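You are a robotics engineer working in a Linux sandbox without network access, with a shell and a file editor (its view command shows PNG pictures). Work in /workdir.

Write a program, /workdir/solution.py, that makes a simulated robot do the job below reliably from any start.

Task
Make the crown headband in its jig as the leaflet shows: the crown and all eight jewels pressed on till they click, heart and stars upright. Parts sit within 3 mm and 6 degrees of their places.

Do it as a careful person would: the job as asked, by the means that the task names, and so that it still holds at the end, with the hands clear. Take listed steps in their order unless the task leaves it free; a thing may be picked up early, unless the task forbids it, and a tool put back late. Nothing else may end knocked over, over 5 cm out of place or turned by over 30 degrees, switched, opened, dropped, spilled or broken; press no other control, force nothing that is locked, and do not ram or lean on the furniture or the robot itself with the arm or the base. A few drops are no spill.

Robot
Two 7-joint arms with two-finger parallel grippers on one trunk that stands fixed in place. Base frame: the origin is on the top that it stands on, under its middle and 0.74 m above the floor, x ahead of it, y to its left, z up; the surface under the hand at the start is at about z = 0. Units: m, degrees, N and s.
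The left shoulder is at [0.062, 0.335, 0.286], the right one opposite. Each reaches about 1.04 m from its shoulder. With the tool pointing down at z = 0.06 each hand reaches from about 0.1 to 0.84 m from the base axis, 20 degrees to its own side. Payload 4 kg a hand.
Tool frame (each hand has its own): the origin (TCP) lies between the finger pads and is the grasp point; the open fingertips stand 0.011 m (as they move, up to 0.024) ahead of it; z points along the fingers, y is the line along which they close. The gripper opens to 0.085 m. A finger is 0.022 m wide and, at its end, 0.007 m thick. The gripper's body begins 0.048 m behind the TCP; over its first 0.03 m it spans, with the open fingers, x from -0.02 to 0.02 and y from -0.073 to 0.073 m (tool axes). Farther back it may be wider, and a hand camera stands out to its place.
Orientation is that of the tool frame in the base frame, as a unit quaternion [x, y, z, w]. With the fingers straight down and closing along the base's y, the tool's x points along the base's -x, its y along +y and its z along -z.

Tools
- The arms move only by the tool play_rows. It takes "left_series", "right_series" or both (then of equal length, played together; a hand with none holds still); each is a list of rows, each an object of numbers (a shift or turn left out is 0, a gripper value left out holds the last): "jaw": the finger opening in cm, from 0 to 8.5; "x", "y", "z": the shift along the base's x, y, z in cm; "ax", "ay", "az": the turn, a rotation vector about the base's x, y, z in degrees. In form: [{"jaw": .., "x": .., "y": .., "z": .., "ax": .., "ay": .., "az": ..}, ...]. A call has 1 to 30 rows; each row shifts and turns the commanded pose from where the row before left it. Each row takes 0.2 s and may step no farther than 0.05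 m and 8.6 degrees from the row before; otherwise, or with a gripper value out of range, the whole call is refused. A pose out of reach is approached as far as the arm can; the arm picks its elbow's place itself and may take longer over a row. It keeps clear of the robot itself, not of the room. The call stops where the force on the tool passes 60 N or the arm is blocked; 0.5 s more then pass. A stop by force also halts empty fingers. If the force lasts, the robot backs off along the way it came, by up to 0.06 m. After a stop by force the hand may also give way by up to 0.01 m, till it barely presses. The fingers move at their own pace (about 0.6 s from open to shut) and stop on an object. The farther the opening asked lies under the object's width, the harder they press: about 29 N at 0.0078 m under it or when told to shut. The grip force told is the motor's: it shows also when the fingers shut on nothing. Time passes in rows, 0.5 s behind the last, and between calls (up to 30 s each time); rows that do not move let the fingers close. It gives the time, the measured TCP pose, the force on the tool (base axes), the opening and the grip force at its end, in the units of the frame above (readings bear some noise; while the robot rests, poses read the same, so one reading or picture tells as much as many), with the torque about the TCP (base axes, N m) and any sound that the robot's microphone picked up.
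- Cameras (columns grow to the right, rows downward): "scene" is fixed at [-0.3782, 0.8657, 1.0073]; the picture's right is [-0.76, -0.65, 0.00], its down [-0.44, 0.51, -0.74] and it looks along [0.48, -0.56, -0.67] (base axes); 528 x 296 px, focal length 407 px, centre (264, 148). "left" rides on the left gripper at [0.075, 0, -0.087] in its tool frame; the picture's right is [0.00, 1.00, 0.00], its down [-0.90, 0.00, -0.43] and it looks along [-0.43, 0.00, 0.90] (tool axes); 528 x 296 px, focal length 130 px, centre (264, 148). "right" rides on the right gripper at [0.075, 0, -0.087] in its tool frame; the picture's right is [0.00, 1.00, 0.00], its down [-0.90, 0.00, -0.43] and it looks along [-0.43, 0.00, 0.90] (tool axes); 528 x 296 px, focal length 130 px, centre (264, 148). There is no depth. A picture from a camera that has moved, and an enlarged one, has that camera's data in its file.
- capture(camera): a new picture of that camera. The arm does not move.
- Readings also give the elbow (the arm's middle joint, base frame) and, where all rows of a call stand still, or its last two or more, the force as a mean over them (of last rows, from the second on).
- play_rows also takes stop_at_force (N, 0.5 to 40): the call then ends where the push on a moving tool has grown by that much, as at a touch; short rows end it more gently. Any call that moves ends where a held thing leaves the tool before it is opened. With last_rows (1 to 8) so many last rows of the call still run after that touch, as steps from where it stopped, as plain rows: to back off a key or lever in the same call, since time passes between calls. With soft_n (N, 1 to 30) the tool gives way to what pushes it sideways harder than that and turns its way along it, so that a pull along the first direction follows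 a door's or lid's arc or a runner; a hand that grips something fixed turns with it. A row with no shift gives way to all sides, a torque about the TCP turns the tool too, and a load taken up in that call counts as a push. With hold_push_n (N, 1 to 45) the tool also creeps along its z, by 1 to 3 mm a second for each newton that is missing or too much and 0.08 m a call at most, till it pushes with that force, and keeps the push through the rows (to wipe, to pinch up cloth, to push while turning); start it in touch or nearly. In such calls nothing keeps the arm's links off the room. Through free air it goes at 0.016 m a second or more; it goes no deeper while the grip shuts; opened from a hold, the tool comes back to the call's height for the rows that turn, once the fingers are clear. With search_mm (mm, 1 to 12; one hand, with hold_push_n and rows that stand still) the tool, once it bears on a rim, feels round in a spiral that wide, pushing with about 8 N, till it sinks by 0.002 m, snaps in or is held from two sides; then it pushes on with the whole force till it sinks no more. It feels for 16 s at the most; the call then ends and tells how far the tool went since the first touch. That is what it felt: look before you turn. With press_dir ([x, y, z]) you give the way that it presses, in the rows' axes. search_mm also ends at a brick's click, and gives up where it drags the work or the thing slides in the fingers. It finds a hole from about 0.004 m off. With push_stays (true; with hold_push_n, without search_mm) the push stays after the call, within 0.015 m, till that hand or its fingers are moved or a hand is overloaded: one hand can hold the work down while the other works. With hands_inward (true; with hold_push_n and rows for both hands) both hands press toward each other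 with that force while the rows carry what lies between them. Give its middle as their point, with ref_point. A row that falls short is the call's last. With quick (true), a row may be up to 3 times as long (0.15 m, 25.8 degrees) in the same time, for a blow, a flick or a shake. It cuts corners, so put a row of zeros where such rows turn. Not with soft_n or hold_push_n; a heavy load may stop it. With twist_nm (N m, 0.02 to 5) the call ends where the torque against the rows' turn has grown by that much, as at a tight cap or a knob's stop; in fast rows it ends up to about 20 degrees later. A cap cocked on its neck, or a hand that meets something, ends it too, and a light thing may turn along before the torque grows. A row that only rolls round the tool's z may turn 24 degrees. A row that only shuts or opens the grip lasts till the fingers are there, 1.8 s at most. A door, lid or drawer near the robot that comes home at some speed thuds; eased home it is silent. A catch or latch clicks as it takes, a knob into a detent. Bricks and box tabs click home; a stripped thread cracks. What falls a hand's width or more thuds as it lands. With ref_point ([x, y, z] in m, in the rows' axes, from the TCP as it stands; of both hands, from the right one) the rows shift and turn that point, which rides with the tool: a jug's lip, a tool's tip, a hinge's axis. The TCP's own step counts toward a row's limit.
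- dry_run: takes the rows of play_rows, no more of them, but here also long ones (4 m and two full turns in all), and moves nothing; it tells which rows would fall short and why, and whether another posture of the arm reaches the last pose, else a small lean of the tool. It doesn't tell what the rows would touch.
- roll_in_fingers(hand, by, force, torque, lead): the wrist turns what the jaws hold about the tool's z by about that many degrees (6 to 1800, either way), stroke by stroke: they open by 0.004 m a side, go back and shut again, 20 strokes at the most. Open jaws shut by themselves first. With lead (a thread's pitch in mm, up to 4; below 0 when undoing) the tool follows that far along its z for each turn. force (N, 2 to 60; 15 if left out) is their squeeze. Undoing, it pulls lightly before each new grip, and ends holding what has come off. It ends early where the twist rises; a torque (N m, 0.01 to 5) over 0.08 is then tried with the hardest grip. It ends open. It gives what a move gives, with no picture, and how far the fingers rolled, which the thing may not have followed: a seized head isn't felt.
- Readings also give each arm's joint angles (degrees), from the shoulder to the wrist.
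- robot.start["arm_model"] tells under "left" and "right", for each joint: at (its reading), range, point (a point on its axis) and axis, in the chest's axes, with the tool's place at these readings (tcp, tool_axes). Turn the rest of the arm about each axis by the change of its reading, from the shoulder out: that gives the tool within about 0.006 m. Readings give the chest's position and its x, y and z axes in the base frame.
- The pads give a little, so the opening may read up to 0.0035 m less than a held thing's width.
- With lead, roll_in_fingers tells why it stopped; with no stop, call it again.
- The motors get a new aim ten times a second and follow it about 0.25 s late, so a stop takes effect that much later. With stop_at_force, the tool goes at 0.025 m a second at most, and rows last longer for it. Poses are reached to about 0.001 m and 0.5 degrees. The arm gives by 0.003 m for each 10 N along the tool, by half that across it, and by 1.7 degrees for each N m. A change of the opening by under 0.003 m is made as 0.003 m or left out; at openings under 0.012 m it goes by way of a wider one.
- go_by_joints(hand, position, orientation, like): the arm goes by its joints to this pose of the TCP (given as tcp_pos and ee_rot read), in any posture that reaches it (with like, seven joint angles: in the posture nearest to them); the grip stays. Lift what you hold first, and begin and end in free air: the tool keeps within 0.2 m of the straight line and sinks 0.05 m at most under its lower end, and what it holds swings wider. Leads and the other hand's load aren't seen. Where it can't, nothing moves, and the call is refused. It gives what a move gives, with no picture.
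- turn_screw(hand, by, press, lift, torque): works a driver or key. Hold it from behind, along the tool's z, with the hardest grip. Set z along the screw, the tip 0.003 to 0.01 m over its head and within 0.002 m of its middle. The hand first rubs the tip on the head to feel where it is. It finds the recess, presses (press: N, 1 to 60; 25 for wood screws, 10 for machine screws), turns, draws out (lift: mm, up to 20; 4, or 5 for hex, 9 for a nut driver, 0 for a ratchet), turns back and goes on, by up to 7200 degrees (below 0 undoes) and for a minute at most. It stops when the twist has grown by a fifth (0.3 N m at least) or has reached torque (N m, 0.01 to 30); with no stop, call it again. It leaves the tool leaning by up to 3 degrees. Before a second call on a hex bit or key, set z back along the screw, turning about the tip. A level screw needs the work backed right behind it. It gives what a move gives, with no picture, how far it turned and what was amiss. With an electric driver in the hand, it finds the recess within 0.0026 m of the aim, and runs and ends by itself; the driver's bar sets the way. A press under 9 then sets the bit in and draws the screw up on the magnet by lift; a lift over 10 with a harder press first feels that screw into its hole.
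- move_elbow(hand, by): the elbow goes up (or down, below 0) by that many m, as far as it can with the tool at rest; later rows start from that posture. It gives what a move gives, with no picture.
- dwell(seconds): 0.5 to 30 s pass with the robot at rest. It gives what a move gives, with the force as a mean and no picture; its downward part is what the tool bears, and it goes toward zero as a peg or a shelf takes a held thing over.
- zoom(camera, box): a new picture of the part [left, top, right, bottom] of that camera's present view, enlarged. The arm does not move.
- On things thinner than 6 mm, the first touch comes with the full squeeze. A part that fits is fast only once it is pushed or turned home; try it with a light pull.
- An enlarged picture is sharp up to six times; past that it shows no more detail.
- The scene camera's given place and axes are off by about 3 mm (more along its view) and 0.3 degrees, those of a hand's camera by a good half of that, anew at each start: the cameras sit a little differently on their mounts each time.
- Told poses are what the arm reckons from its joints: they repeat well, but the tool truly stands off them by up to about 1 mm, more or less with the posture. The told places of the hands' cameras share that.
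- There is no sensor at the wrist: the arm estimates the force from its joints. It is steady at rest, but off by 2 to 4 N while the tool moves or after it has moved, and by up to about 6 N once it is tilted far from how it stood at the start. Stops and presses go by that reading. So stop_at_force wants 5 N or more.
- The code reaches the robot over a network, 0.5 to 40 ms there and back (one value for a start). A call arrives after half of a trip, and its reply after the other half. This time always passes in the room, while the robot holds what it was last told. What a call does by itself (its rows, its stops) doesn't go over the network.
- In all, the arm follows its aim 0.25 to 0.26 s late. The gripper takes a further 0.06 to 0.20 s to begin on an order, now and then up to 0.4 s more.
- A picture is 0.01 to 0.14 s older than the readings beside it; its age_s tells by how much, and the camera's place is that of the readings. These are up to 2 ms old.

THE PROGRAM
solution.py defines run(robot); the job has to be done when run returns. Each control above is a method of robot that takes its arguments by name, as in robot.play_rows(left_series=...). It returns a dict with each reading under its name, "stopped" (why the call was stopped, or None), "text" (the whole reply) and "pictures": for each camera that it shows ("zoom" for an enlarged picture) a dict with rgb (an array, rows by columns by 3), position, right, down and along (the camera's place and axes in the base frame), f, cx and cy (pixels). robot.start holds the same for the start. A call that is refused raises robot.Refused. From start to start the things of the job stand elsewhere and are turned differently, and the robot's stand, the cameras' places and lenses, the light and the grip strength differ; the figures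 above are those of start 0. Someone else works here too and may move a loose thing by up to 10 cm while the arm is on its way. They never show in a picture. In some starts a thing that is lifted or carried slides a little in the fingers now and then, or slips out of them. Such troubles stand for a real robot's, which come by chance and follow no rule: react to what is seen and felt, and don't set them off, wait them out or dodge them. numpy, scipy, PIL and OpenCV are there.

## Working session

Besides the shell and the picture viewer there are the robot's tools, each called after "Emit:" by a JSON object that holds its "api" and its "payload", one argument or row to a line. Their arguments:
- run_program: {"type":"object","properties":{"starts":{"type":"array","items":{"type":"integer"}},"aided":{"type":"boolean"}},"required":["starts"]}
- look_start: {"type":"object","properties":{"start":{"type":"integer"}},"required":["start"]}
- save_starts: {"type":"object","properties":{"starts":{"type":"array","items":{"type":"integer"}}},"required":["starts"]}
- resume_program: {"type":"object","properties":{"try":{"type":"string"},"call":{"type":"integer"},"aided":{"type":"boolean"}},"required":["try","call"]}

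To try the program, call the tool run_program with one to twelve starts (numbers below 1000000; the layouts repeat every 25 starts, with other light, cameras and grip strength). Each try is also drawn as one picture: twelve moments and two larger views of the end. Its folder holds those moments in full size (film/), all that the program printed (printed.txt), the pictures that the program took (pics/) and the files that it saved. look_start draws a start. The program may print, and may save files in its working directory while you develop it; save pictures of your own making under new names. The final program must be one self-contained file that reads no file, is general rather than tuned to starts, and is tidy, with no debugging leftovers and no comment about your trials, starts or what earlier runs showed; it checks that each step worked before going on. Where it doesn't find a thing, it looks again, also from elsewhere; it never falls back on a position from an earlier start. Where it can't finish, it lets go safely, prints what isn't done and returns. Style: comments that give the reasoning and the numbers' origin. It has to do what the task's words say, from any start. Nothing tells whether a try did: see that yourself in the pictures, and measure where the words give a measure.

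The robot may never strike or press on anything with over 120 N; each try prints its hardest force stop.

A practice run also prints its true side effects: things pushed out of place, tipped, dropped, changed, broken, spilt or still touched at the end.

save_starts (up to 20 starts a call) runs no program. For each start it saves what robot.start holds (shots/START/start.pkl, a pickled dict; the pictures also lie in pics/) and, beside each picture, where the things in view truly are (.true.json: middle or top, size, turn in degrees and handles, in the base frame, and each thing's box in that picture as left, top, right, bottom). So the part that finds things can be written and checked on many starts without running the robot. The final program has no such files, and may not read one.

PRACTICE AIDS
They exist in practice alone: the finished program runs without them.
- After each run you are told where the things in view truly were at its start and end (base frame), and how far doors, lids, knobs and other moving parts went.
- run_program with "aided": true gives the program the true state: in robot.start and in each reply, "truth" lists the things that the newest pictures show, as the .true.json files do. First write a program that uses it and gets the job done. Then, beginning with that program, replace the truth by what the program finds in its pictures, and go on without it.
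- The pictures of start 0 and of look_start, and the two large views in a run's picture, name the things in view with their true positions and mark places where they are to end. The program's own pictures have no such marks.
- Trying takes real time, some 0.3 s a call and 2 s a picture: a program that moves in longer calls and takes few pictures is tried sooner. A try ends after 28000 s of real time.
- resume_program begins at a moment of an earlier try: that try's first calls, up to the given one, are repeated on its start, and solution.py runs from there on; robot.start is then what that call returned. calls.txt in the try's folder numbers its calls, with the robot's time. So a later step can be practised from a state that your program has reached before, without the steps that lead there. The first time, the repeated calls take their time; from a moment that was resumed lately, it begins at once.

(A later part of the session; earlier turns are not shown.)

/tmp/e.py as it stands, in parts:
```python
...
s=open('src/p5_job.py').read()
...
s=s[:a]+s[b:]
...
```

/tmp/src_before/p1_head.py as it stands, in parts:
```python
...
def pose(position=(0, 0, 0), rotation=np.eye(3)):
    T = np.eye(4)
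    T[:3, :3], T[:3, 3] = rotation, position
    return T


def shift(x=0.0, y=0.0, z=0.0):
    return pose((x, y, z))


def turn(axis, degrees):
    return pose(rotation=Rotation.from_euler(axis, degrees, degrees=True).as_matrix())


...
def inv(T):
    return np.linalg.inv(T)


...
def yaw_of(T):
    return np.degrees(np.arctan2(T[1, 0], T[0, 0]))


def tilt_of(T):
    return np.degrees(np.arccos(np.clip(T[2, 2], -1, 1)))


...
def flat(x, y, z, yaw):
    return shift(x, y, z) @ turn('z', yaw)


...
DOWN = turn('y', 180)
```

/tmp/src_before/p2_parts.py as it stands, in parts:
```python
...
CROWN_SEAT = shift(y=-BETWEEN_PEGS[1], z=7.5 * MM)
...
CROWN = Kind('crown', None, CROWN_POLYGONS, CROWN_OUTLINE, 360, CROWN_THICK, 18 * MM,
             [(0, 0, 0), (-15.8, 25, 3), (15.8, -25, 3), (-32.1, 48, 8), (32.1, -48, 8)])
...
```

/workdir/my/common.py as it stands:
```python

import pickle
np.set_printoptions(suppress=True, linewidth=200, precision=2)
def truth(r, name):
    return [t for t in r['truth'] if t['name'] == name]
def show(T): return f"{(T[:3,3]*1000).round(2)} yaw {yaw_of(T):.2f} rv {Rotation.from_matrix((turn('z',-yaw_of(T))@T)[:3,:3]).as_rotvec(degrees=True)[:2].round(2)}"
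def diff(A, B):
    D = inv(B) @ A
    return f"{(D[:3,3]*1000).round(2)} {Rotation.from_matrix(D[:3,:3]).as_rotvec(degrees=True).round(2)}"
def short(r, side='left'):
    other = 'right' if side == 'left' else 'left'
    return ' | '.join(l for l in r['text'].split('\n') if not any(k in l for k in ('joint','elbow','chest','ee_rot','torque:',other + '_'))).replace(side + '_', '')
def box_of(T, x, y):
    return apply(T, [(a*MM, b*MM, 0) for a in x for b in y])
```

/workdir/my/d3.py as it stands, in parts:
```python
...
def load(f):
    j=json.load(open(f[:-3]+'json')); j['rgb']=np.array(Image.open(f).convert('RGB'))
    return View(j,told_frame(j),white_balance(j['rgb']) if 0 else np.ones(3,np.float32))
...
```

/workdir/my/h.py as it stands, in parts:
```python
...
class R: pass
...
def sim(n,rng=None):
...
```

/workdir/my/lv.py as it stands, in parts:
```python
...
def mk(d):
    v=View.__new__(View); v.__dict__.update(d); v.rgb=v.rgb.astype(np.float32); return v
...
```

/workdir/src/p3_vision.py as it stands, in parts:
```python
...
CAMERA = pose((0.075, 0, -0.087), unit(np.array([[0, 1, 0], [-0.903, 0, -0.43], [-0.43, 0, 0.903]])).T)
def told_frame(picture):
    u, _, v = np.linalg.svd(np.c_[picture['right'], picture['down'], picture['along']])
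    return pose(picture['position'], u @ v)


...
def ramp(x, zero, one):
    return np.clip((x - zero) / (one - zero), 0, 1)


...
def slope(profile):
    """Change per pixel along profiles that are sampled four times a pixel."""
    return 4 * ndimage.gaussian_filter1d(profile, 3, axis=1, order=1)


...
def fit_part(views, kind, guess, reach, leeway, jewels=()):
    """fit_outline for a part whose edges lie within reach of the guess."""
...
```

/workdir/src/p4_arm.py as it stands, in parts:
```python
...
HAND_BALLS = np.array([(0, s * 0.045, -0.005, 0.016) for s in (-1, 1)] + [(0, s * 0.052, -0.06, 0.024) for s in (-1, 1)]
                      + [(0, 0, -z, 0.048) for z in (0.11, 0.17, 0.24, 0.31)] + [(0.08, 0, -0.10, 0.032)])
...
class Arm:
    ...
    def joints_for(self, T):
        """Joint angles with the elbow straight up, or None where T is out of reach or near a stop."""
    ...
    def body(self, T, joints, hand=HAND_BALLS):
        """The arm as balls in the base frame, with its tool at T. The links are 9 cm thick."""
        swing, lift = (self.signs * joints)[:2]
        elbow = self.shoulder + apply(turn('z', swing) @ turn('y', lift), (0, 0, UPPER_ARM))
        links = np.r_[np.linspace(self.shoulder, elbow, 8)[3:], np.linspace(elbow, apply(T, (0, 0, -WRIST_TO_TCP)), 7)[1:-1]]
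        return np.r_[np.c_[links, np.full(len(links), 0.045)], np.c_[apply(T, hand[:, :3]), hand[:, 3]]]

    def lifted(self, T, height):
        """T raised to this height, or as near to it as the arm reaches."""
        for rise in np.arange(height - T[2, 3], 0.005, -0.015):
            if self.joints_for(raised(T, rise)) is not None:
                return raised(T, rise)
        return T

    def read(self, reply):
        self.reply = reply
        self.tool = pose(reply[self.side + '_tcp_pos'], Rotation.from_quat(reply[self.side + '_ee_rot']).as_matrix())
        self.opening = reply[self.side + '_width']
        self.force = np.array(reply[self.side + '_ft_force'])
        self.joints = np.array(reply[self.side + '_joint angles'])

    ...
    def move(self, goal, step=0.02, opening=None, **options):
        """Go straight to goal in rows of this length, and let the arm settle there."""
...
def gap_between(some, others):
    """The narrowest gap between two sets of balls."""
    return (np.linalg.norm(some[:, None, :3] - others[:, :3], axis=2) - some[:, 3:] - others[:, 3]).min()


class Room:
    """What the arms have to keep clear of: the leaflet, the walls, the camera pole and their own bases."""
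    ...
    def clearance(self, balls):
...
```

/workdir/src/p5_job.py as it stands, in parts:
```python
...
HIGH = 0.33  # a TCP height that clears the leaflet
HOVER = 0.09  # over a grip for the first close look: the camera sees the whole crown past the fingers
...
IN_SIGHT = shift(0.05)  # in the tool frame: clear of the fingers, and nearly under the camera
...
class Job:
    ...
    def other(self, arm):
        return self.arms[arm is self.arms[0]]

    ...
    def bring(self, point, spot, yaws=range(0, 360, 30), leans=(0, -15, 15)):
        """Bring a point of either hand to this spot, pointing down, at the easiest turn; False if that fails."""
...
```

```bash
cd /workdir && cat my/h.py; echo -----; cat my/h2.py; echo ----; grep -n "t=782" -B12 -A25 runs/032_start5/log.txt | cut -c1-200
```

```text
# offline planning harness
import glob,pickle,sys,time,os
exec(''.join(open(f).read() for f in sorted(glob.glob('/workdir/src/p[1-5]*.py'))))
from PIL import Image
exec(open('/workdir/my/truth.py').read())
np.set_printoptions(suppress=True,linewidth=200,precision=2)
class R: pass
def mv(self,goal,*a,**k):
    self.aim=self.tool=goal; q=self.joints_for(goal)
    if q is None: STAT['unreach']=STAT.get('unreach',0)+1
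    else: self.joints=q
    return True
Arm.move=mv; Arm.swing_to=mv
_route=Job.route
def route(self,arm,goal,balls):
    st=_route(self,arm,goal,balls); js=[arm.joints if st[0] is arm.aim else arm.joints_for(st[0])]+[arm.joints_for(T) for T in st[1:]]
    path=[arm.tool_at(q) for a,b in zip(js,js[1:]) for q in np.linspace(a,b,40)]
    g=min(self.room.clearance(arm.body(arm.tool_at(q),q,balls)) for a,b in zip(js,js[1:]) for q in np.linspace(a,b,40)); STAT['gap']=min(STAT.get('gap',1),g)
    if len(st)>2: STAT['detour']=STAT.get('detour',0)+1
    if balls is not HAND_BALLS: STAT['carry']=max(STAT.get('carry',0),max(T[2,3] for T in path))
    o=self.arms[arm is self.arms[0]]
    def pts(a,q):
        L=a.links(q); e=apply(L[2],a.points[3]); w=apply(a.tool_at(q),(0,0,-WRIST_TO_TCP)); t=a.tool_at(q)
        return np.r_[np.linspace(a.shoulder,e,8)[2:],np.linspace(e,w,8),apply(t,HAND_BALLS[:,:3])]
    po=pts(o,o.joints); STAT['arms']=min(STAT.get('arms',1),min(np.linalg.norm(pts(arm,q)[:,None]-po,axis=2).min() for a,b in zip(js,js[1:]) for q in np.linspace(a,b,10)))
    return st
Job.route=route
def sim(n,rng=None):
    global STAT; STAT={}
    r=R(); r.start=pickle.load(open(f'/workdir/shots/{n}/start.pkl','rb')); j=Job(r); T=truth(n)
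    j.tab=true_tab(n); j.leaflet=true_leaf(n); j.room=Room(j.tab,j.leaflet,j.arms)
    for a in j.arms: a.move(shift(.275,np.copysign(.17,a.shoulder[1]),HIGH)@DOWN)
    crown=tp(T['gold crown'][0],.018) if 'gold crown' in T else flat(.094,-.122,.018,70)
    tray=tp(T['jewel tray'][0]) if 'jewel tray' in T else flat(.161,-.143,0,-85)
    offs=[(0,0),(-.05,.05),(.05,-.05),(0,.05),(.05,0),(-.05,0),(.05,.05),(-.05,-.05)]; out=[]
    def jit(P):
        if rng is None: return P
        for _ in range(100):
            a=rng.uniform(0,6.28); Q=shift(*(rng.uniform(.03,.1)*np.array([np.cos(a),np.sin(a)])))@P@turn('z',rng.uniform(-180,180))
            x,y=(inv(j.tab)@Q)[:2,3]
            if j.room.clearance(np.array([[*Q[:3,3],.07 if P is crown else .015]]))>0 and (abs(x)>(.14 if P is crown else .09) or y>.12) and y>-.25: return Q
        return P
    for k,(kind,xy) in enumerate([(CROWN,None)]+STEPS):
        place=None if xy is None else shift(xy[0]*MM,xy[1]*MM,SETTING)
        part=jit(crown if xy is None else tray@flat(*offs[k-1],kind.rest_z,25+(k>1)*17*k))
        try:
            seat=j.seat(place); p=j.choose(kind,part,seat); a=p.arm; tool=seat@p.spin@p.hold
            j.take_over(a,[p.part@p.hold,tool])
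            if not j.is_measured(kind,a,tool): j.travel(a,raised(tool,HOVER)); j.measured_from=(a,tool)
            j.travel(a,raised(p.part@p.hold,HOVER)); a.move(p.part@p.hold); under=kind.thick+(.007 if kind is CROWN else 0)
            a.move(raised(a.aim,max(.02,CARRY_Z+under-p.part[2,3]))); j.travel(a,raised(tool,CARRY_Z+under-seat[2,3]),p.hand()); a.move(raised(tool,HOVER))
            out.append(f"{a.side[0]}{kind.grips.index(p.grip)}/{180-tilt_of(tool):.0f}/{min(j.room.clearance(a.body(X,a.joints_for(X))) for X in (p.part@p.hold,tool))*1000:.0f}")
        except Trouble as e: out.append('!'+str(e)[:9]+str((part[:2,3]*1000).round()))
        if place is None: j.crown=seat
        else: j.done.append((kind,place))
    print(n,*out,{k:round(float(v),3) for k,v in STAT.items()},flush=True)
if __name__=='__main__':
    seed=int(sys.argv[1])
    for n in (map(int,sys.argv[2:]) if sys.argv[2:] else range(25)): sim(n,np.random.default_rng(seed*100+n) if seed else None)
-----
exec(open('/workdir/my/h.py').read().split("def sim(")[0])
Job.clutter=staticmethod(lambda *a:0)
def sim(n,rng):
    global STAT; STAT={}
    r=R(); r.start=pickle.load(open(f'/workdir/shots/{n}/start.pkl','rb')); j=Job(r); T=truth(n)
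    j.tab=true_tab(n); j.leaflet=true_leaf(n); j.room=Room(j.tab,j.leaflet,j.arms); j.crown=j.tab@CROWN_SEAT
    for a in j.arms: a.move(shift(.275,np.copysign(.17,a.shoulder[1]),HIGH)@DOWN)
    tray=tp(T['jewel tray'][0]) if 'jewel tray' in T else flat(.161,-.143,0,-85)
    offs=[(0,0),(-.05,.05),(.05,-.05),(0,.05),(.05,0),(-.05,0),(.05,.05),(-.05,-.05)]; out=[]
    for k,(kind,xy) in enumerate(STEPS):
        j.vacant.append(tray@shift(*offs[k],TRAY_Z))
        u=rng.uniform(0,.6); p=j.vacant[-1][:2,3]*(1-u)+u*j.tab[:2,3]+rng.normal(0,.03,2)
        rests=[X for X in kind.solid.rests if tilt_of(X)>45]; tl=rng.choice(sorted({round(tilt_of(X)) for X in rests}))
        rests=[X for X in rests if abs(tilt_of(X)-tl)<1]; X=rests[rng.integers(len(rests))]
        part=shift(*p,kind.solid.height(X))@X; t0=time.time()
        o=f"{kind.name[:2]}{tl}"
        try:
          for step in range(6):
            plan,down=j.choose_tipping(kind,part); a=plan.arm; take=plan.part@plan.hold
            after=down@inv(take)@part
            j.take_over(a,[take,down]); j.travel(a,raised(take,.05)); a.move(take); a.move(raised(a.aim,CARRY_Z+.01)); j.travel(a,raised(down,CARRY_Z),plan.hand()); a.move(raised(down,CARRY_Z))
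            t=tilt_of(after); o+=f">{t:.0f}{a.side[0]}{'B' if distance(after,j.tab@BLOCK)<.03 else ''}"+"*"*int(abs(a.joints[4])>80)
            if t<50: break
            t2=90 if t<107 else 141 if (t<155 and kind.symmetry==36) else 180
            ax=unit(np.cross([0,0,1],after[:3,2])); part=after.copy(); part[:3,:3]=Rotation.from_rotvec(ax*np.radians(t2-t)).as_matrix()@after[:3,:3]; part[2,3]=(.018 if distance(part,j.tab@BLOCK)<.03 else .004)+kind.solid.height(part)
          else: o='!!'+o
          out.append(o)
        except Trouble as e: out.append('!'+o+str(e)[:5])
    print(n,*out,{k:round(float(v),3) for k,v in STAT.items()},f'{time.time()-t0:.1f}s',flush=True)
seed=int(sys.argv[1])
for n in (map(int,sys.argv[2:]) if sys.argv[2:] else range(25)): sim(n,np.random.default_rng(seed*100+n))
----
383-   solid#184 0.52 [ 368.  -371.1   24. ] tilt 180 spread 0.007
384-   solid#185 0.39 [ 367.4 -374.3   36. ] tilt 180 spread 0.007
385-== pink round jewel t=722.9 [ 369.3 -369.9   12.3] yaw 0.0 tilt 0.0 TILT 180
386-  way#186 room 21 None
387-  TRUTH before [((0.295, -0.225, 0.033), 0), ((0.37, -0.369, 0.006), 180)]
388-  tipping left w 14.6 take [ 358.  -366.3   31.7] yaw 162.0 tilt 30.0 down [ 318.7 -575.4   16.2] yaw -90.0 tilt 58.0
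389-   solid#187 0.47 [ 364.1 -367.    12.3] tilt 180 spread 0.025
390-   solid#188 0.40 [ 364.1 -367.    12.3] tilt 180 spread 0.007
391-   solid#189 0.28 [ 350.9 -364.    24. ] tilt 180 spread 0.007
392-   solid#190 0.21 [ 340.8 -359.9   36. ] tilt 180 spread 0.007
393-   touch True tips -0.9 F 4.2
394-   touch True tips 3.1 F 3.4
395:  tipped part [ 369.5 -368.7    6.9] yaw -18.0 tilt 0.0 held 14.9 t=782.2
396-  TRUTH after [((0.295, -0.225, 0.033), 0), ((0.318, -0.594, 0.011), 90)]
397-   solid#191 0.67 [ 319.  -590.8   12.3] tilt 90 spread 0.042
398-   solid#192 0.22 [ 367.4 -521.5   12.3] tilt 180 spread 0.042
399-   solid#193 0.32 [ 234.3 -537.1   12.3] tilt 180 spread 0.042
400-   solid#194 0.03 [ 193.1 -690.9   12.3] tilt 141 spread 0.042
401-   solid#195 0.36 [ 233.8 -537.1   12.3] tilt 180 spread 0.042
402-   solid#196 0.32 [ 415.1 -473.5   12.3] tilt 141 spread 0.042
403-   solid#197 0.11 [ 160.3 -541.    12.3] tilt 141 spread 0.042
404-   solid#198 0.20 [ 264.7 -435.2   12.3] tilt 141 spread 0.042
405-   solid#199 0.10 [ 179.3 -699.2   12.3] tilt 141 spread 0.042
406-   solid#200 0.23 [ 185.1 -546.3   12.3] tilt 90 spread 0.042
407-   solid#201 0.29 [ 240.1 -466.    12.3] tilt 141 spread 0.042
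408-   solid#202 0.30 [ 413.8 -472.6   12.3] tilt 141 spread 0.042
409-== pink round jewel t=881.8 None 
410-  let go
411-   solid#203 0.60 [ 318.3 -591.4   12.3] tilt 90 spread 0.025
412-   solid#204 0.61 [ 318.5 -591.8   12.3] tilt 90 spread 0.007
413-   solid#205 0.45 [ 320.4 -591.5   24. ] tilt 90 spread 0.007
414-   solid#206 0.35 [ 322.6 -591.8   36. ] tilt 0 spread 0.007
415-== pink round jewel t=890.5 [ 318.5 -591.8   12.3] yaw 0.0 tilt 90.0 TILT 90
416-  way#207 room 21 None
417-  TRUTH before [((0.295, -0.225, 0.033), 0), ((0.318, -0.594, 0.011), 90)]
418-  tipping right w 15.4 take [ 318.5 -595.8   32.2] yaw -90.0 tilt 30.0 down [ 385.4 -603.8   17. ] yaw 75.0 tilt 30.0
419-   solid#208 0.68 [ 318.5 -592.3   12.3] tilt 90 spread 0.025
420-   solid#209 0.69 [ 318.5 -592.9   12.3] tilt 90 spread 0.007
```

```bash
cd /workdir && sed -n 1,60p runs/032_start5/log.txt | cut -c1-220; ls runs/032_start5 runs/032_start5/pics | head -40
```

```text
survey leaflet [ 437.3 -241.2    0. ] yaw -42.0 tilt 0.0 tab [ 291. -276.   20.] yaw -48.0 tilt 0.0 mounts ['[ 1.15  1.43 -1.64] [-0.03 -0.06  0.09]', '[ 0.65 -0.35  0.91] [-0.2   0.02 -0.05]']
== crown t=8.6 [  95. -176.   18.] yaw 140.0 tilt 0.0 
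  plan left across 2 tool [ 114.8 -193.    29.5] yaw 155.8 tilt 0.0 spin 0 gap [22, 56]
  tab [ 286.6 -277.6   19. ] yaw -44.9 tilt 0.0
   match 0.80 [  95. -176.   18.] yaw 132.0 tilt 0.0
   fit#0 sight crown n=1 q=0.79 d=[-1.26  0.87  1.79] [-18.83  -5.72   3.8 ] | [  95.2 -177.5   19.8] yaw 136.7 tilt 19.7
   fit#1 sight crown n=1 q=0.79 d=[-1.13  1.04  1.79] [-19.19  -4.4   -4.12] | [  95.2 -177.5   19.8] yaw 136.7 tilt 19.7
  plan left across 4 tool [ 138.4 -207.6   34.4] yaw 172.8 tilt 22.2 spin 0 gap [17, 45]
  REFUSED left [ 83.  40.  -2.  86.   2.  55. 119.] [ 79.  58.   0.  50.  -4.  94. 110.] z [119. 124.] sag 1 bulge 7 w 0.0853
  REFUSED again, quarters ['R', np.True_, np.True_, 'R', 'R']
 TROUBLE pick Refused('it found no way there; nothing moved') t=54.1
  let go
== crown t=56.3 [  94.6 -177.6   18. ] yaw 130.0 tilt 0.0 
  plan left across 2 tool [ 111.1 -197.8   29.5] yaw 145.8 tilt 0.0 spin 0 gap [18, 56]
   match 0.80 [  96.6 -175.6   18. ] yaw 132.0 tilt 0.0
   fit#2 sight crown n=1 q=0.86 d=[-0.34  2.13  2.24] [-18.85  -5.99   3.78] | [  95.2 -177.3   20.2] yaw 136.7 tilt 19.8
   fit#3 sight crown n=1 q=0.87 d=[-0.18 -0.7   2.23] [-18.74  -6.32   5.76] | [  95.2 -177.3   20.2] yaw 136.7 tilt 19.8
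  plan left across 4 tool [ 138.5 -207.4   34.6] yaw -7.1 tilt 22.4 spin 0 gap [20, 45]
  tab [ 287.7 -277.8   19.3] yaw -45.0 tilt 0.1
   match 0.43 [  97.2 -175.5   21.2] yaw 137.9 tilt 19.8
   fit#4 sight crown n=1 q=0.33 d=[ 2.62  6.06 -0.67] [0.03 0.22 2.96] | [  91.4 -177.7   18.8] yaw 140.7 tilt 19.7
   fit#5 sight crown n=1 q=0.33 d=[ 2.4   3.3  -0.68] [0.02 0.22 4.26] | [  91.4 -177.7   18.8] yaw 140.7 tilt 19.7
 TROUBLE pick Trouble('the crown was not made out') t=76.7
  let go
== crown t=87.1 [  95.7 -173.8   18. ] yaw 140.0 tilt 0.0 
  plan left across 2 tool [ 115.5 -190.8   29.5] yaw -24.2 tilt 0.0 spin 0 gap [24, 56]
   match 0.60 [  95.7 -175.8   18. ] yaw 138.0 tilt 0.0
   fit#6 sight crown n=1 q=0.51 d=[-1.38  1.68  7.72] [-22.2   -6.78  -1.92] | [  95.6 -178.    25.7] yaw 137.4 tilt 23.2
   fit#7 sight crown n=1 q=0.51 d=[-2.62  3.26  7.76] [-22.35  -6.38  -3.89] | [  95.6 -178.    25.8] yaw 137.4 tilt 23.2
  plan left across 4 tool [ 139.2 -208.8   39.1] yaw -4.8 tilt 26.8 spin 0 gap [21, 42]
   fit#8 pick crown n=2 q=0.41 d=[-0.01  0.06 -0.51] [-0.35  0.65  0.17] | [  95.7 -177.8   25.2] yaw 137.3 tilt 23.4
   fit#9 pick crown n=1 q=0.38 d=[-0.42 -0.26 -0.72] [-0.05  0.39  0.22] | [  96.3 -177.7   24.6] yaw 137.4 tilt 23.3
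   fit#10 pick crown n=3 q=0.93 d=[ 0.77  1.92 -3.71] [ 3.8   0.13 -0.65] | [  94.5 -177.3   21.2] yaw 136.7 tilt 19.7
   fit#11 pick crown n=1 q=0.96 d=[0.02 0.03 0.01] [0.   0.01 0.09] | [  94.5 -177.3   21.2] yaw 136.8 tilt 19.7
   fit#12 check_hold crown n=2 q=0.94 d=[0.66 0.33 0.11] [-0.03 -0.29  0.23] | [  93.8 -177.1   21.2] yaw 137.0 tilt 19.8
  picked w 59.2/60.5 grip 41.1
   fit#13 check_hold crown n=2 q=0.92 d=[ 1.15 -1.14 -2.52] [-1.79  2.84 -1.95] | [ 300.6 -266.8   40. ] yaw -47.1 tilt 3.6
    home [ 252.9 -238.5   42.8] q [83.7 50.2  1.8 83.8 32.5 43.1 85.1]
      aim 45.8 at [ 253.3 -238.4   45.5] F [ 0.3  0.4 -1.1] w 59.2 
      aim 44.3 at [ 253.1 -238.5   44.6] F [ 0.   0.1 -0.9] w 59.2 
      aim 42.8 at [ 252.8 -238.9   43.9] F [ 0.6 -0.3  1.5] w 59.2 
      aim 41.3 at [ 252.7 -239.1   43.8] F [0.3 0.4 3.5] w 59.2 
      aim 39.8 at [ 252.8 -239.1   43.4] F [0.  0.5 5.9] w 59.2 
      aim 37.3 at [ 252.8 -239.2   42.7] F [-0.4  1.8  8.8] w 59.2 
      aim 34.8 at [ 252.8 -239.4   42.7] F [-1.1  3.3 12.8] w 59.2 
      aim 32.3 at [ 253.  -239.6   42.4] F [-0.9  4.4 16.9] w 59.2 SNAP
      aim 42.4 at [ 253.  -238.7   42.7] F [ 0.4 -0.8  0.2] w 59.2 
    PRESS True [ 0.1 -0.2 -0.1]
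  placed t=135.7
   fit#14 measure_crown crown n=2 q=0.93 d=[ 0.06 -0.51  0.21] [ 0.01  0.03 -0.02] | [ 300.1 -265.5   27. ] yaw -45.0 tilt 0.0
   fit#15 measure_crown crown n=2 q=0.93 d=[ 0.06 -0.51  0.21] [ 0.01  0.03 -0.02] | [ 300.1 -265.5   27. ] yaw -45.0 tilt 0.0
== red heart t=145.5 [ 353.7 -559.8   12.3] yaw 0.0 tilt 0.0 
  plan right across 0 tool [ 355. -561.   30.] yaw -0.0 tilt 3.0 spin 0 gap [55, 74]
   fit#16 measure_crown crown n=2 q=0.86 d=[ 0.09 -0.36  0.38] [-0.   0.  -0.2] | [ 299.9 -265.8   27.4] yaw -45.2 tilt 0.0
   fit#17 measure_crown crown n=2 q=0.86 d=[ 0.09 -0.36  0.38] [-0.   0.  -0.2] | [ 299.9 -265.8   27.4] yaw -45.2 tilt 0.0
   match 0.92 [ 353.  -559.8   12.3] yaw -18.0 tilt 0.0
   match 0.92 [ 353.  -559.8   12.3] yaw -18.0 tilt 0.0
   match 0.89 [ 358. -560.   24.] yaw -18.0 tilt 0.0
   match 0.78 [ 363.1 -560.1   36. ] yaw -18.0 tilt 0.0
   fit#18 sight red he n=1 q=1.00 d=[-0.15 -0.26 -1.04] [0.01 0.   1.73] | [ 352.8 -560.    11.3] yaw -16.3 tilt 0.0
runs/032_start5:
calls.txt
film
film.png
fits.pkl
log.txt
pics
printed.txt
solution.py

runs/032_start5/pics:
000_left.json
000_left.png
000_right.json
000_right.png
000_scene.json
000_scene.png
006_zoom.json
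006_zoom.png
007_zoom.json
007_zoom.png
008_left.json
008_left.png
009_right.json
009_right.png
010_zoom.json
010_zoom.png
011_zoom.json
011_zoom.png
022_zoom.json
022_zoom.png
024_zoom.json
024_zoom.png
026_zoom.json
026_zoom.png
035_left.json
035_left.png
036_zoom.json
036_zoom.png
037_zoom.json
```

```bash
cd /workdir && cat my/t6.py; python3 my/t6.py 032_start5 2 4 6 8 10; ls runs | grep "start5$\|start105\|start30$\|start55$"
```

```text
exec(open('/workdir/my/lv.py').read())
K={k.name:k for k in JEWELS+[CROWN]}
ims=[]
F=pickle.load(open(f'/workdir/runs/{sys.argv[1]}/fits.pkl','rb'))
for i in map(int,sys.argv[2:]):
    g=F[i]; v=mk(g[2][-1]); im=draw(v,g[6],K[g[1]].outline); u=v.project(g[6][:3,3]).astype(int)
    if g[1]!='crown': im=cv2.resize(im[:,154:374],(264,355))
    cv2.putText(im,str(i),(3,15),0,.5,(255,255,0)); ims.append(im)
put('a.png',ims,4 if g[1]!='crown' else 2)
020_start105
021_start105
022_start105
023_start105
024_start105
030_start5
032_start5
```

View /workdir/pics/a.png

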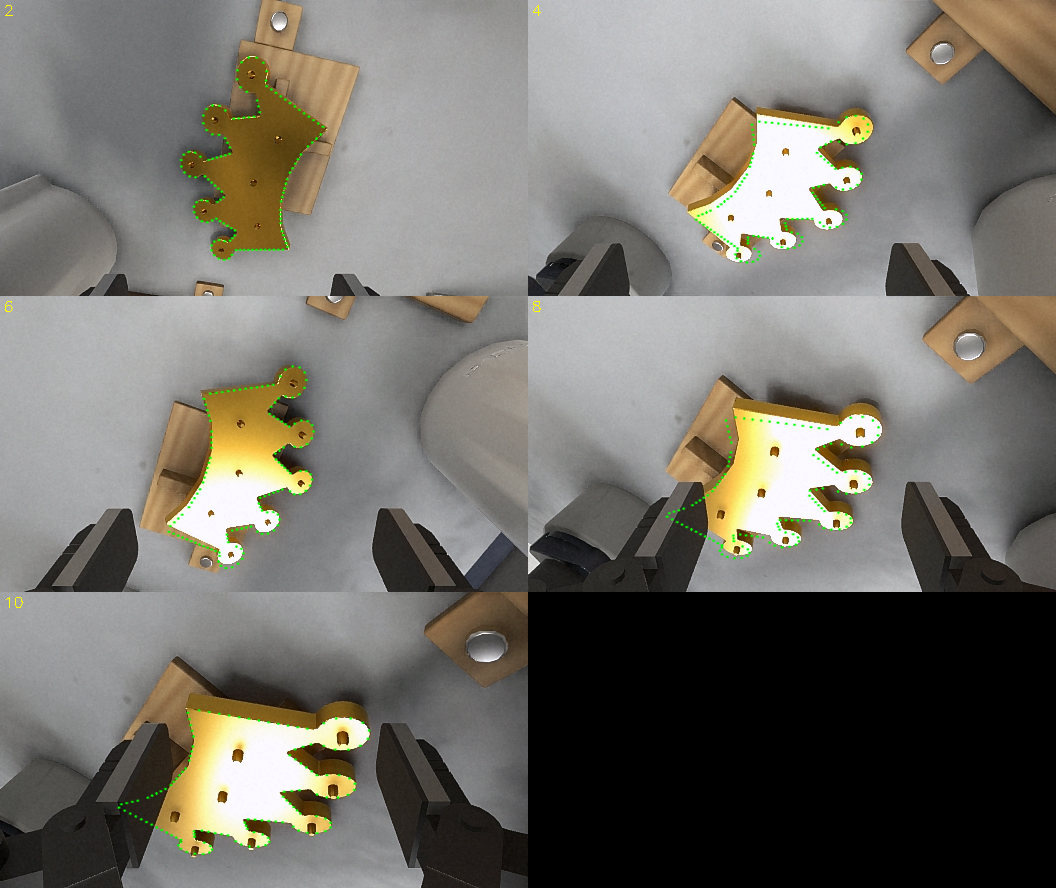

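```bash
cd /workdir && for r in 020_start105 023_start105 024_start105 030_start5; do echo == $r; grep -m14 "sight crown\|pick crown\|TROUBLE\|plan" runs/$r/log.txt | cut -c1-150; done
```

```text
== 020_start105
  plan left across 4 tool [ 140.4 -197.8   31. ] yaw 172.1 tilt 0.0 spin 0 gap [35, 52]
   fit#0 sight crown n=1 q=0.73 d=[-1.4   0.86  3.43] [-19.49  -4.85  -1.99] | [  95.5 -177.6   21.4] yaw 136.9 tilt 20.1
  plan left across 4 tool [ 141.4 -208.1   36. ] yaw 172.1 tilt 21.0 spin 0 gap [12, 45]
 TROUBLE pick Refused('it found no way there; nothing moved') t=51.1
  plan left across 4 tool [ 140.9 -195.9   31. ] yaw 172.1 tilt 0.0 spin 0 gap [37, 52]
   fit#1 sight crown n=1 q=0.73 d=[-0.94  1.3   3.61] [-19.68  -4.77  -2.02] | [  95.3 -177.6   21.6] yaw 136.8 tilt 20.2
  plan left across 4 tool [ 141.1 -208.2   36.3] yaw 172.0 tilt 21.1 spin 0 gap [11, 45]
 TROUBLE pick Refused('it found no way there; nothing moved') t=55.4
  plan left across 4 tool [ 140.9 -195.9   31. ] yaw 172.1 tilt 0.0 spin 0 gap [37, 52]
   fit#2 sight crown n=1 q=0.74 d=[-0.99  1.32  3.77] [-19.77  -5.11  -1.92] | [  95.3 -177.7   21.8] yaw 137.0 tilt 20.4
  plan left across 4 tool [ 141.2 -208.2   36.1] yaw 172.2 tilt 21.4 spin 0 gap [11, 45]
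 TROUBLE pick Refused('it found no way there; nothing moved') t=59.6
  plan left across 4 tool [ 140.9 -195.9   31. ] yaw 172.1 tilt 0.0 spin 0 gap [37, 52]
   fit#3 sight crown n=1 q=0.75 d=[-0.98  1.35  3.95] [-19.66  -5.23  -1.95] | [  95.2 -177.7   21.9] yaw 137.0 tilt 20.3
== 023_start105
  plan left across 2 tool [ 114.8 -193.    29.5] yaw 155.8 tilt 0.0 spin 0 gap [21, 56]
   fit#0 sight crown n=1 q=0.80 d=[-0.6   2.18  2.44] [-18.89  -5.81   3.83] | [  95.8 -177.9   20.4] yaw 136.7 tilt 19.8
  plan left across 4 tool [ 139. -208.   35.] yaw -7.1 tilt 22.3 spin 0 gap [20, 45]
 TROUBLE pick Trouble('the crown is no longer where it was seen') t=66.9
  plan left across 2 tool [ 116.  -191.4   29.5] yaw -24.2 tilt 0.0 spin 0 gap [23, 56]
   fit#1 sight crown n=1 q=0.50 d=[0.3  0.21 7.9 ] [-22.14  -7.04  -1.99] | [  95.8 -178.4   25.9] yaw 137.4 tilt 23.2
  plan left across 4 tool [ 138.9 -208.9   38.5] yaw 172.8 tilt 24.3 spin 0 gap [5, 46]
 TROUBLE pick Trouble('no clear way for the left arm') t=86.1
  plan left across 2 tool [ 114.9 -195.2   29.5] yaw 155.8 tilt 0.0 spin 0 gap [19, 56]
   fit#2 sight crown n=1 q=0.82 d=[-0.21  2.24  2.09] [-18.9   -5.63   3.78] | [  95.6 -177.9   20.1] yaw 136.6 tilt 19.7
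  plan left across 4 tool [ 138.8 -208.    34.8] yaw -7.2 tilt 22.1 spin 0 gap [20, 45]
 TROUBLE pick Trouble('the crown is no longer where it was seen') t=118.5
  plan left across 2 tool [ 115.4 -191.1   29.5] yaw -24.2 tilt 0.0 spin 0 gap [23, 56]
   fit#3 sight crown n=1 q=0.65 d=[ 0.85 -0.23  4.03] [-19.2   -6.36  -2.28] | [  95.2 -177.4   22. ] yaw 136.8 tilt 20.2
== 024_start105
  plan left across 2 tool [ 114.8 -193.    29.5] yaw 155.8 tilt 0.0 spin 0 gap [21, 56]
   fit#0 sight crown n=1 q=0.81 d=[-0.62  2.22  2.22] [-18.93  -5.71   3.79] | [  95.8 -177.9   20.2] yaw 136.7 tilt 19.8
   fit#1 sight crown n=1 q=0.81 d=[-1.84  0.99  2.23] [-19.28  -4.37  -4.13] | [  95.8 -177.9   20.2] yaw 136.7 tilt 19.8
  plan left across 4 tool [ 139.  -208.    34.8] yaw -7.2 tilt 22.2 spin 0 gap [20, 45]
   fit#2 sight crown n=1 q=1.00 d=[2.52 1.41 1.18] [ 0.48 -1.32 -1.63] | [  94.8 -177.7   21.4] yaw 136.8 tilt 19.7
   fit#3 sight crown n=1 q=1.00 d=[1.03 0.1  1.18] [ 0.5  -1.32 -0.3 ] | [  94.8 -177.7   21.4] yaw 136.8 tilt 19.7
  plan left across 4 tool [ 138.4 -207.7   34.7] yaw -6.9 tilt 23.2 spin 0 gap [20, 45]
   fit#4 pick crown n=2 q=0.99 d=[-0.21 -0.22  0.36] [-0.03  0.11  0.02] | [  95.  -177.8   21.8] yaw 136.8 tilt 19.7
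   fit#5 pick crown n=1 q=0.99 d=[ 0.18  0.03 -0.05] [-0.07 -0.05 -0.05] | [  94.9 -177.6   21.7] yaw 136.8 tilt 19.7
   fit#6 pick crown n=3 q=0.97 d=[-0.03  0.03  0.02] [ 0.01  0.02 -0.02] | [  95.  -177.8   21.8] yaw 136.8 tilt 19.7
   fit#7 pick crown n=1 q=0.95 d=[ 0.16  0.25 -0.1 ] [-0.05 -0.03 -0.07] | [  94.7 -177.8   21.6] yaw 136.7 tilt 19.7
  plan right across 0 tool [ 355.2 -561.5   30. ] yaw -0.0 tilt 3.0 spin 0 gap [55, 75]
  plan right across 0 tool [ 353.9 -561.2   29.5] yaw -16.2 tilt 3.0 spin 0 gap [55, 75]
  plan right across 0 tool [ 356.2 -632.4   30.6] yaw -108.0 tilt 6.0 spin -144 gap [48, 75]
== 030_start5
  plan left across 2 tool [ 114.8 -193.    29.5] yaw 155.8 tilt 0.0 spin 0 gap [22, 56]
   fit#0 sight crown n=1 q=0.79 d=[-1.19  0.88  1.62] [-18.83  -5.73   3.78] | [  95.1 -177.5   19.6] yaw 136.7 tilt 19.7
   fit#1 sight crown n=1 q=0.79 d=[-1.05  1.04  1.63] [-19.19  -4.4   -4.13] | [  95.1 -177.5   19.6] yaw 136.7 tilt 19.7
  plan left across 4 tool [ 138.4 -207.5   34.2] yaw 172.8 tilt 22.2 spin 0 gap [17, 45]
 TROUBLE pick Refused('it found no way there; nothing moved') t=49.4
  plan left across 2 tool [ 111.4 -197.7   29.5] yaw 145.8 tilt 0.0 spin 0 gap [18, 56]
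   fit#2 sight crown n=1 q=0.87 d=[-1.53  1.03  1.79] [-18.72  -5.93   3.83] | [  95.1 -177.4   19.8] yaw 136.7 tilt 19.6
   fit#3 sight crown n=1 q=0.86 d=[-0.03 -0.31  1.78] [-18.63  -6.25   5.82] | [  95.1 -177.4   19.8] yaw 136.7 tilt 19.6
  plan left across 4 tool [ 138.5 -207.4   34.2] yaw -7.1 tilt 22.3 spin 0 gap [20, 45]
   fit#4 sight crown n=1 q=0.29 d=[ 4.14  7.3  -1.15] [-1.29  0.24  2.73] | [  89.4 -177.4   17.6] yaw 140.4 tilt 20.8
   fit#5 sight crown n=1 q=1.00 d=[ 0.62 -0.06  1.3 ] [ 0.39 -1.18 -0.37] | [  94.5 -177.3   21.1] yaw 136.8 tilt 19.6
  plan left across 4 tool [ 138.2 -207.4   34.3] yaw -6.9 tilt 23.3 spin 0 gap [21, 45]
   fit#6 pick crown n=2 q=0.99 d=[-0.05  0.01  0.15] [-0.02  0.07  0.01] | [  94.5 -177.4   21.2] yaw 136.8 tilt 19.6
   fit#7 pick crown n=1 q=0.97 d=[0.07 0.16 0.01] [-0.05 -0.    0.04] | [  94.4 -177.5   21.2] yaw 136.8 tilt 19.7
```

```bash
cd /workdir && cat my/lv.py; cat > my/g1.py <<'E'
exec(open('/workdir/my/lv.py').read())
import glob
old=gold_edge
def new(profile):
    red, blue = profile[..., 0], profile[..., 2]
    burnt = ramp(profile[..., :2].min(axis=2), LO, LO+20)
    return -200 * slope(np.maximum((red - blue) / (red + blue + 20), LV * burnt))
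res=[]
runs=sorted(glob.glob('/workdir/runs/02[0349]_*/fits.pkl')+glob.glob('/workdir/runs/03*/fits.pkl'))[int(sys.argv[1])::2]
for f in runs:
    F=pickle.load(open(f,'rb'))
    for i,g in enumerate(F):
        if g[1]=='crown' and g[0] in ('sight','<listcomp>') and len(g[2])==1 and g[4]>0.008:
            vs=[mk(v) for v in g[2]]; out=[]
            for e,LO,LV in ((old,0,0),(new,220,0.5),(new,220,0.35),(new,205,0.5)):
                gold_edge=e; T,q=fit_part(vs,CROWN,g[3],g[4],g[5]); out.append(q)
            res.append(out)
            if np.ptp(out)>0.12 or max(out)<.5: print(f.split('/')[-2],i,np.round(out,2),flush=True)
print(len(res),np.mean(res,axis=0).round(3),(np.array(res)<.5).sum(axis=0))
E
export OMP_NUM_THREADS=1; (python3 my/g1.py 0 > /tmp/g0 & python3 my/g1.py 1 > /tmp/g1; wait); cat /tmp/g0 /tmp/g1
```

```text
import glob,pickle,sys
exec(''.join(open(f).read() for f in sorted(glob.glob('/workdir/src/p[1234]*.py'))))
exec(open('/workdir/my/common.py').read())
from PIL import Image
def mk(d):
    v=View.__new__(View); v.__dict__.update(d); v.rgb=v.rgb.astype(np.float32); return v
def rect(v,T,w,h,res,grid=10,marks=None):
    nx,ny=int(w/res),int(h/res)
    X,Y=np.meshgrid((np.arange(nx)+.5-nx/2)*res,-(np.arange(ny)+.5-ny/2)*res)
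    P=apply(T,np.dstack([X,Y,0*X])*MM)
    uv=(v.project(P)-.5).astype(np.float32)
    im=cv2.remap(v.rgb,uv[...,0],uv[...,1],cv2.INTER_CUBIC).clip(0,255).astype(np.uint8)
    if grid:
        ov=im.copy()
        for k in range(-30,31):
            x=int(round(nx/2+k*grid/res)); y=int(round(ny/2-k*grid/res))
            cv2.line(ov,(x,0),(x,ny),(0,255,255),1); cv2.line(ov,(0,y),(nx,y),(0,255,255),1)
            cv2.putText(ov,str(k*grid),(x+1,10),0,0.35,(255,255,255)); cv2.putText(ov,str(k*grid),(0,y-1),0,0.35,(255,255,255))
        im=cv2.addWeighted(im,0.7,ov,0.3,0)
    if marks is not None:
        for p in marks: cv2.circle(im,(int(round((nx/2+p[0]/res-.5)*16)),int(round((ny/2-p[1]/res-.5)*16))),12,(0,255,0),-1,cv2.LINE_AA,4)
    return im
def put(name,ims,cols):
    h=max(i.shape[0] for i in ims); w=max(i.shape[1] for i in ims)
    M=np.zeros((h*((len(ims)+cols-1)//cols),w*cols,3),np.uint8)
    for k,i in enumerate(ims): M[h*(k//cols):h*(k//cols)+i.shape[0],w*(k%cols):w*(k%cols)+i.shape[1]]=i
    Image.fromarray(M).save('/workdir/pics/'+name)
def draw(v,T,outline,col=(0,255,0)):
    im=v.rgb.clip(0,255).astype(np.uint8).copy()
    for p in v.project(apply(T,outline.points))[::2]:
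        if np.abs(p).max()<2000: cv2.circle(im,(int(round((p[0]-.5)*16)),int(round((p[1]-.5)*16))),10,col,-1,cv2.LINE_AA,4)
    return im
023_start105 1 [0.5  0.97 0.52 0.97]
023_start105 3 [0.49 0.96 0.96 0.96]
56 [0.89 0.91 0.9  0.91] [1 0 0 0]
030_start5 4 [0.35 1.   1.   1.  ]
030_start5 5 [0.31 1.   1.   1.  ]
032_start5 4 [0.4 1.  1.  1. ]
032_start5 5 [0.34 1.   1.   1.  ]
032_start5 6 [0.51 0.99 0.99 0.99]
032_start5 7 [0.5  0.99 0.99 0.99]
66 [0.84 0.89 0.9  0.9 ] [4 0 0 0]
```

```bash
cd /workdir && cat > my/g2.py <<'E'
exec(open('/workdir/my/lv.py').read())
import glob
old=gold_edge
def new(profile):
    red, blue = profile[..., 0], profile[..., 2]
    burnt = ramp(profile[..., :2].min(axis=2), LO, LO+20)
    return -200 * slope(np.maximum((red - blue) / (red + blue + 20), LV * burnt))
res=[];br=[]
runs=sorted(glob.glob('/workdir/runs/02[0349]_*/fits.pkl')+glob.glob('/workdir/runs/03*/fits.pkl'))[int(sys.argv[1])::2]
for f in runs:
    F=pickle.load(open(f,'rb')); n=0
    for i,g in enumerate(F):
        if g[1]=='crown' and g[4]>0.003 and (g[0] in ('pick','check_hold') or len(g[2])==2):
            n+=1
            if n>5: break
            vs=[mk(v) for v in g[2]]; out=[]
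            if g[0]=='pick':
                p=vs[0].rgb.reshape(-1,3); gr=p[np.ptp(p,axis=1)<20].mean(axis=1); br.append(np.percentile(gr,[50,80]))
            for e,LO,LV in ((old,0,0),(new,215,0.5)):
                gold_edge=e; T,q=fit_part(vs,CROWN,g[3],g[4],g[5]); out.append(q)
            res.append(out)
            if np.ptp(out)>0.08: print(f.split('/')[-2],i,g[0],np.round(out,2),flush=True)
print(len(res),np.mean(res,axis=0).round(3),(np.array(res)<.5).sum(axis=0)); print(np.sort(np.array(br),axis=0)[-6:].round())
E
export OMP_NUM_THREADS=1; (python3 my/g2.py 0 > /tmp/g0 & python3 my/g2.py 1 > /tmp/g1; wait); cat /tmp/g0 /tmp/g1
```

```text
125 [0.89 0.89] [0 0]
[[158. 181.]
 [159. 184.]
 [161. 185.]
 [165. 188.]
 [177. 198.]
 [191. 206.]]
032_start5 8 pick [0.4  0.91]
120 [0.9  0.91] [1 0]
[[154. 185.]
 [154. 188.]
 [157. 188.]
 [159. 192.]
 [167. 193.]
 [179. 211.]]
```

```bash
cd /workdir && grep -n "go_by_joints" runs/032_start5/calls.txt | awk -F'[ :=]+' '{print}' | tail -150 | grep -n "" | awk 'NR>0' | cut -c1-260 | grep -E " (7[0-9][0-9]|8[0-9][0-9])\.[0-9]" | head -30; head -3 runs/032_start5/calls.txt | cut -c1-200
```

```text
64:585:585 700.1 s go_by_joints
65:594:594 710.7 s go_by_joints
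66:598:598 715.7 s go_by_joints
67:603:603 722.2 s go_by_joints
68:610:610 732.5 s go_by_joints
69:612:612 739.2 s go_by_joints
70:631:631 761.8 s go_by_joints
71:633:633 765.8 s go_by_joints
72:659:659 831.1 s go_by_joints
73:661:661 835.9 s go_by_joints
74:665:665 840.8 s go_by_joints
75:667:667 846.3 s go_by_joints
76:671:671 849.2 s go_by_joints
77:673:673 853.3 s go_by_joints
78:675:675 857.0 s go_by_joints
79:679:679 862.2 s go_by_joints
80:683:683 865.3 s go_by_joints
81:687:687 874.7 s go_by_joints
82:691:691 881.0 s go_by_joints
83:697:697 889.8 s go_by_joints
84:704:704 899.1 s go_by_joints
1 0.9 s play_rows
2 1.9 s play_rows
3 6.5 s play_rows
```

```bash
cd /workdir && sed -n 630,700p runs/032_start5/calls.txt | tr '\n' ';'; echo; uniq -c runs/032_start5/printed.txt | cut -c1-150; for n in 610 611 612 613 614 615 616 650 651 652 653 654 655 656 657 658; do ls runs/032_start5/pics/${n}_*.json 2>/dev/null; done; cat runs/032_start5/pics/$(ls runs/032_start5/pics | grep json | awk -F_ '$1>640' | head -1)
```

```text
630 758.5 s play_rows;631 761.8 s go_by_joints;632 762.5 s play_rows;633 765.8 s go_by_joints;634 766.5 s play_rows;635 767.5 s play_rows;636 770.2 s play_rows;637 771.3 s play_rows;638 772.2 s play_rows;639 774.0 s play_rows;640 774.9 s play_rows;641 775.9 s play_rows;642 777.2 s play_rows;643 780.7 s play_rows;644 782.2 s play_rows;645 782.3 s capture;646 782.3 s capture;647 784.5 s zoom;648 787.9 s zoom;649 789.3 s zoom;650 792.7 s zoom;651 794.0 s zoom;652 797.2 s zoom;653 800.5 s zoom;654 801.8 s zoom;655 803.0 s zoom;656 804.3 s zoom;657 805.5 s zoom;658 806.7 s zoom;659 831.1 s go_by_joints;660 831.9 s play_rows;661 835.9 s go_by_joints;662 836.6 s play_rows;663 836.6 s capture;664 836.7 s zoom;665 840.8 s go_by_joints;666 841.6 s play_rows;667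 846.3 s go_by_joints;668 847.0 s play_rows;669 847.0 s capture;670 847.1 s zoom;671 849.2 s go_by_joints;672 850.0 s play_rows;673 853.3 s go_by_joints;674 854.0 s play_rows;675 857.0 s go_by_joints;676 857.7 s play_rows;677 857.7 s capture;678 857.8 s zoom;679 862.2 s go_by_joints;680 863.0 s play_rows;681 863.0 s capture;682 863.1 s zoom;683 865.3 s go_by_joints;684 866.0 s play_rows;685 866.1 s capture;686 866.1 s zoom;687 874.7 s go_by_joints;688 875.5 s play_rows;689 875.5 s capture;690 875.6 s zoom;691 881.0 s go_by_joints;692 881.8 s play_rows;693 881.8 s capture;694 881.9 s zoom;695 882.9 s play_rows;696 884.0 s play_rows;697 889.8 s go_by_joints;698 890.5 s play_rows;699 890.6 s zoom;700 891.4 s zoom;
      1 Trouble: it found no way there; nothing moved
      1 Trouble: the crown was not made out
      3 Trouble: the hand was stopped on its way
     49 Trouble: no clear way for the left arm
      1 Trouble: no pink round jewel is to be seen
      1 Trouble: the hand was stopped on its way
      1 The crown and all eight jewels have clicked into their places.
runs/032_start5/pics/615_zoom.json
runs/032_start5/pics/616_zoom.json
runs/032_start5/pics/651_zoom.json
runs/032_start5/pics/652_zoom.json
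runs/032_start5/pics/653_zoom.json
runs/032_start5/pics/657_zoom.json
runs/032_start5/pics/658_zoom.json
{"position": [0.4005, -0.2476, 0.1798], "right": [0.7118, -0.7024, 0.0001], "down": [-0.6324, -0.6409, 0.4352], "along": [-0.3056, -0.3098, -0.9004], "f": 780.0, "cx": 850.8, "cy": 126.1, "age_s": 0.019}
```

```bash
cd /workdir && ls runs/032_start5/pics | grep json | awk -F_ '$1>600 && $1<700' | tr '\n' ' '; for f in 645_left 646_right 663_left 663_right; do cat runs/032_start5/pics/$f.json 2>/dev/null; echo; done; grep -n "survey" runs/032_start5/log.txt | cut -c1-100
```

```text
601_zoom.json 615_zoom.json 616_zoom.json 618_zoom.json 619_zoom.json 622_right.json 623_zoom.json 624_zoom.json 626_zoom.json 629_zoom.json 634_zoom.json 640_left.json 641_right.json 647_zoom.json 648_zoom.json 651_zoom.json 652_zoom.json 653_zoom.json 657_zoom.json 658_zoom.json 659_zoom.json 660_left.json 661_right.json 666_zoom.json 667_zoom.json 698_left.json 699_right.json 



1:survey leaflet [ 437.3 -241.2    0. ] yaw -42.0 tilt 0.0 tab [ 291. -276.   20.] yaw -48.0 tilt 0.
```

```bash
cd /workdir && for f in 640_left 641_right 660_left 661_right 698_left 699_right; do echo -n "$f "; cat runs/032_start5/pics/$f.json | cut -c1-170; echo; done
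cat > my/h3.py <<'E'
exec(open('/workdir/my/h.py').read().split("def sim(")[0])
import json
STAT={}
r=R(); r.start=pickle.load(open(f'/workdir/shots/5/start.pkl','rb')); j=Job(r)
j.tab=flat(.2866,-.2776,.02,-45); j.leaflet=flat(.4373,-.2412,0,-42); j.room=Room(j.tab,j.leaflet,j.arms); j.crown=j.tab@CROWN_SEAT
for a,f in zip(j.arms,sys.argv[1:3]):
    T=told_frame(json.load(open(f'/workdir/runs/032_start5/pics/{f}.json')))@inv(CAMERA); a.move(T); print(a.side,T[:3,3],yaw_of(T),tilt_of(T),a.joints)
R.Refused=KeyError
print(j.bring(IN_SIGHT, shift(.319,-.591,HOVER)), j.arm.side, STAT)
E
python3 my/h3.py 660_left 661_right
```

```text
640_left {"position": [0.1488, -0.0041, 0.4171], "right": [-0.9657, -0.2597, 0.0039], "down": [-0.2331, 0.8731, 0.4281], "along": [-0.1146, 0.4125, -0.9037], "f": 130.0, "cx": 264

641_right {"position": [0.349, -0.3476, 0.1955], "right": [-0.968, -0.2511, -0.0046], "down": [-0.2511, 0.9679, 0.0098], "along": [0.0019, 0.0106, -0.9999], "f": 130.0, "cx": 264.0

660_left {"position": [0.1488, -0.0041, 0.4171], "right": [-0.9657, -0.2597, 0.0039], "down": [-0.2331, 0.8732, 0.4281], "along": [-0.1146, 0.4125, -0.9037], "f": 130.0, "cx": 264

661_right {"position": [0.3567, -0.3895, 0.1769], "right": [-0.8679, 0.4967, -0.0013], "down": [0.4472, 0.7826, 0.433], "along": [0.2161, 0.3752, -0.9014], "f": 130.0, "cx": 264.0,

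698_left {"position": [0.3171, -0.5414, 0.1899], "right": [-1.0, 0.002, -0.0021], "down": [0.0028, 0.8426, -0.5384], "along": [0.0007, -0.5384, -0.8426], "f": 130.0, "cx": 264.0, 

699_right {"position": [0.304, -0.5733, 0.4172], "right": [-0.7101, -0.7041, -0.0009], "down": [-0.6361, 0.6411, 0.4292], "along": [-0.3017, 0.3054, -0.9032], "f": 130.0, "cx": 264

left [0.13 0.07 0.33] -74.94710574613774 179.74774060125125 [ 74.96  -5.11   0.   107.11  -0.23  77.88   0.04]
right [ 0.39 -0.32  0.09] -119.78176823505866 179.79130522145516 [   0.89   24.14   -0.    125.03   -0.25   30.67 -120.45]
True right {'gap': np.float64(0.06919621837970406), 'arms': np.float64(0.3230790519864005)}
```

```bash
cd /workdir && python3 my/h3.py 698_left 699_right; cat >> my/h3.py <<'E'
E
cat > my/h4.py <<'E'
exec(open('/workdir/my/h3.py').read().split("R.Refused=")[0])
arm=j.arms[0]; other=j.arms[1]
for swing in range(-75,76,15):
    T = pose((*arm.shoulder[:2], HIGH)) @ turn('z', swing) @ shift(0.27) @ turn('z', 180) @ DOWN
    try: st=_route(j,arm,T,HAND_BALLS); print(swing,'ok',[round(s[2,3],2) for s in st])
    except Trouble as e: print(swing,e)
print(arm.joints,[ (round(h,2),round(arm.lifted(arm.aim,h)[2,3],3),arm.joints_for(arm.lifted(arm.aim,h))) for h in (.09,.15,.21,.3)])
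b=arm.body(arm.aim,arm.joints); print(j.room.clearance(b),gap_between(b,other.body(other.tool,other.joints)))
E
python3 my/h4.py 698_left 699_right
```

```text
left [ 0.32 -0.58  0.08] -90.30684592340515 121.95915189558343 [ 68.17  76.82   0.    39.13 -67.43  20.01  78.27]
right [ 0.25 -0.52  0.33] -45.24523698217594 179.93405908988288 [-44.86  -5.23  -0.   107.18  -0.05  78.01  -0.37]
Trouble: no clear way for the left arm
Trouble: no clear way for the left arm
Trouble: no clear way for the left arm
False right {}
left [ 0.32 -0.58  0.08] -90.30684592340515 121.95915189558343 [ 68.17  76.82   0.    39.13 -67.43  20.01  78.27]
right [ 0.25 -0.52  0.33] -45.24523698217594 179.93405908988288 [-44.86  -5.23  -0.   107.18  -0.05  78.01  -0.37]
-75 no clear way for the left arm
-60 ok [np.float64(0.08), np.float64(0.28), np.float64(0.33)]
-45 ok [np.float64(0.08), np.float64(0.28), np.float64(0.33)]
-30 ok [np.float64(0.08), np.float64(0.33)]
-15 ok [np.float64(0.09), np.float64(0.33)]
0 ok [np.float64(0.08), np.float64(0.28), np.float64(0.33)]
15 ok [np.float64(0.08), np.float64(0.28), np.float64(0.33)]
30 no clear way for the left arm
45 no clear way for the left arm
60 no clear way for the left arm
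75 no clear way for the left arm
[ 68.17  76.82   0.    39.13 -67.43  20.01  78.27] [(0.09, np.float64(0.09), array([ 68.17,  75.91,   0.  ,  39.38, -65.77,  20.28,  76.5 ])), (0.15, np.float64(0.15), array([ 68.17,  70.91,   0.  ,  39.46, -54.9 ,  22.72,  64.83])), (0.21, np.float64(0.21), array([ 68.17,  67.01,   0.  ,  37.02, -44.4 ,  26.85,  53.28])), (0.3, np.float64(0.285), array([ 68.17,  64.14,   0.  ,  29.58, -33.52,  34.91,  40.65]))]
0.08059004339875596 0.0973950389034678
```

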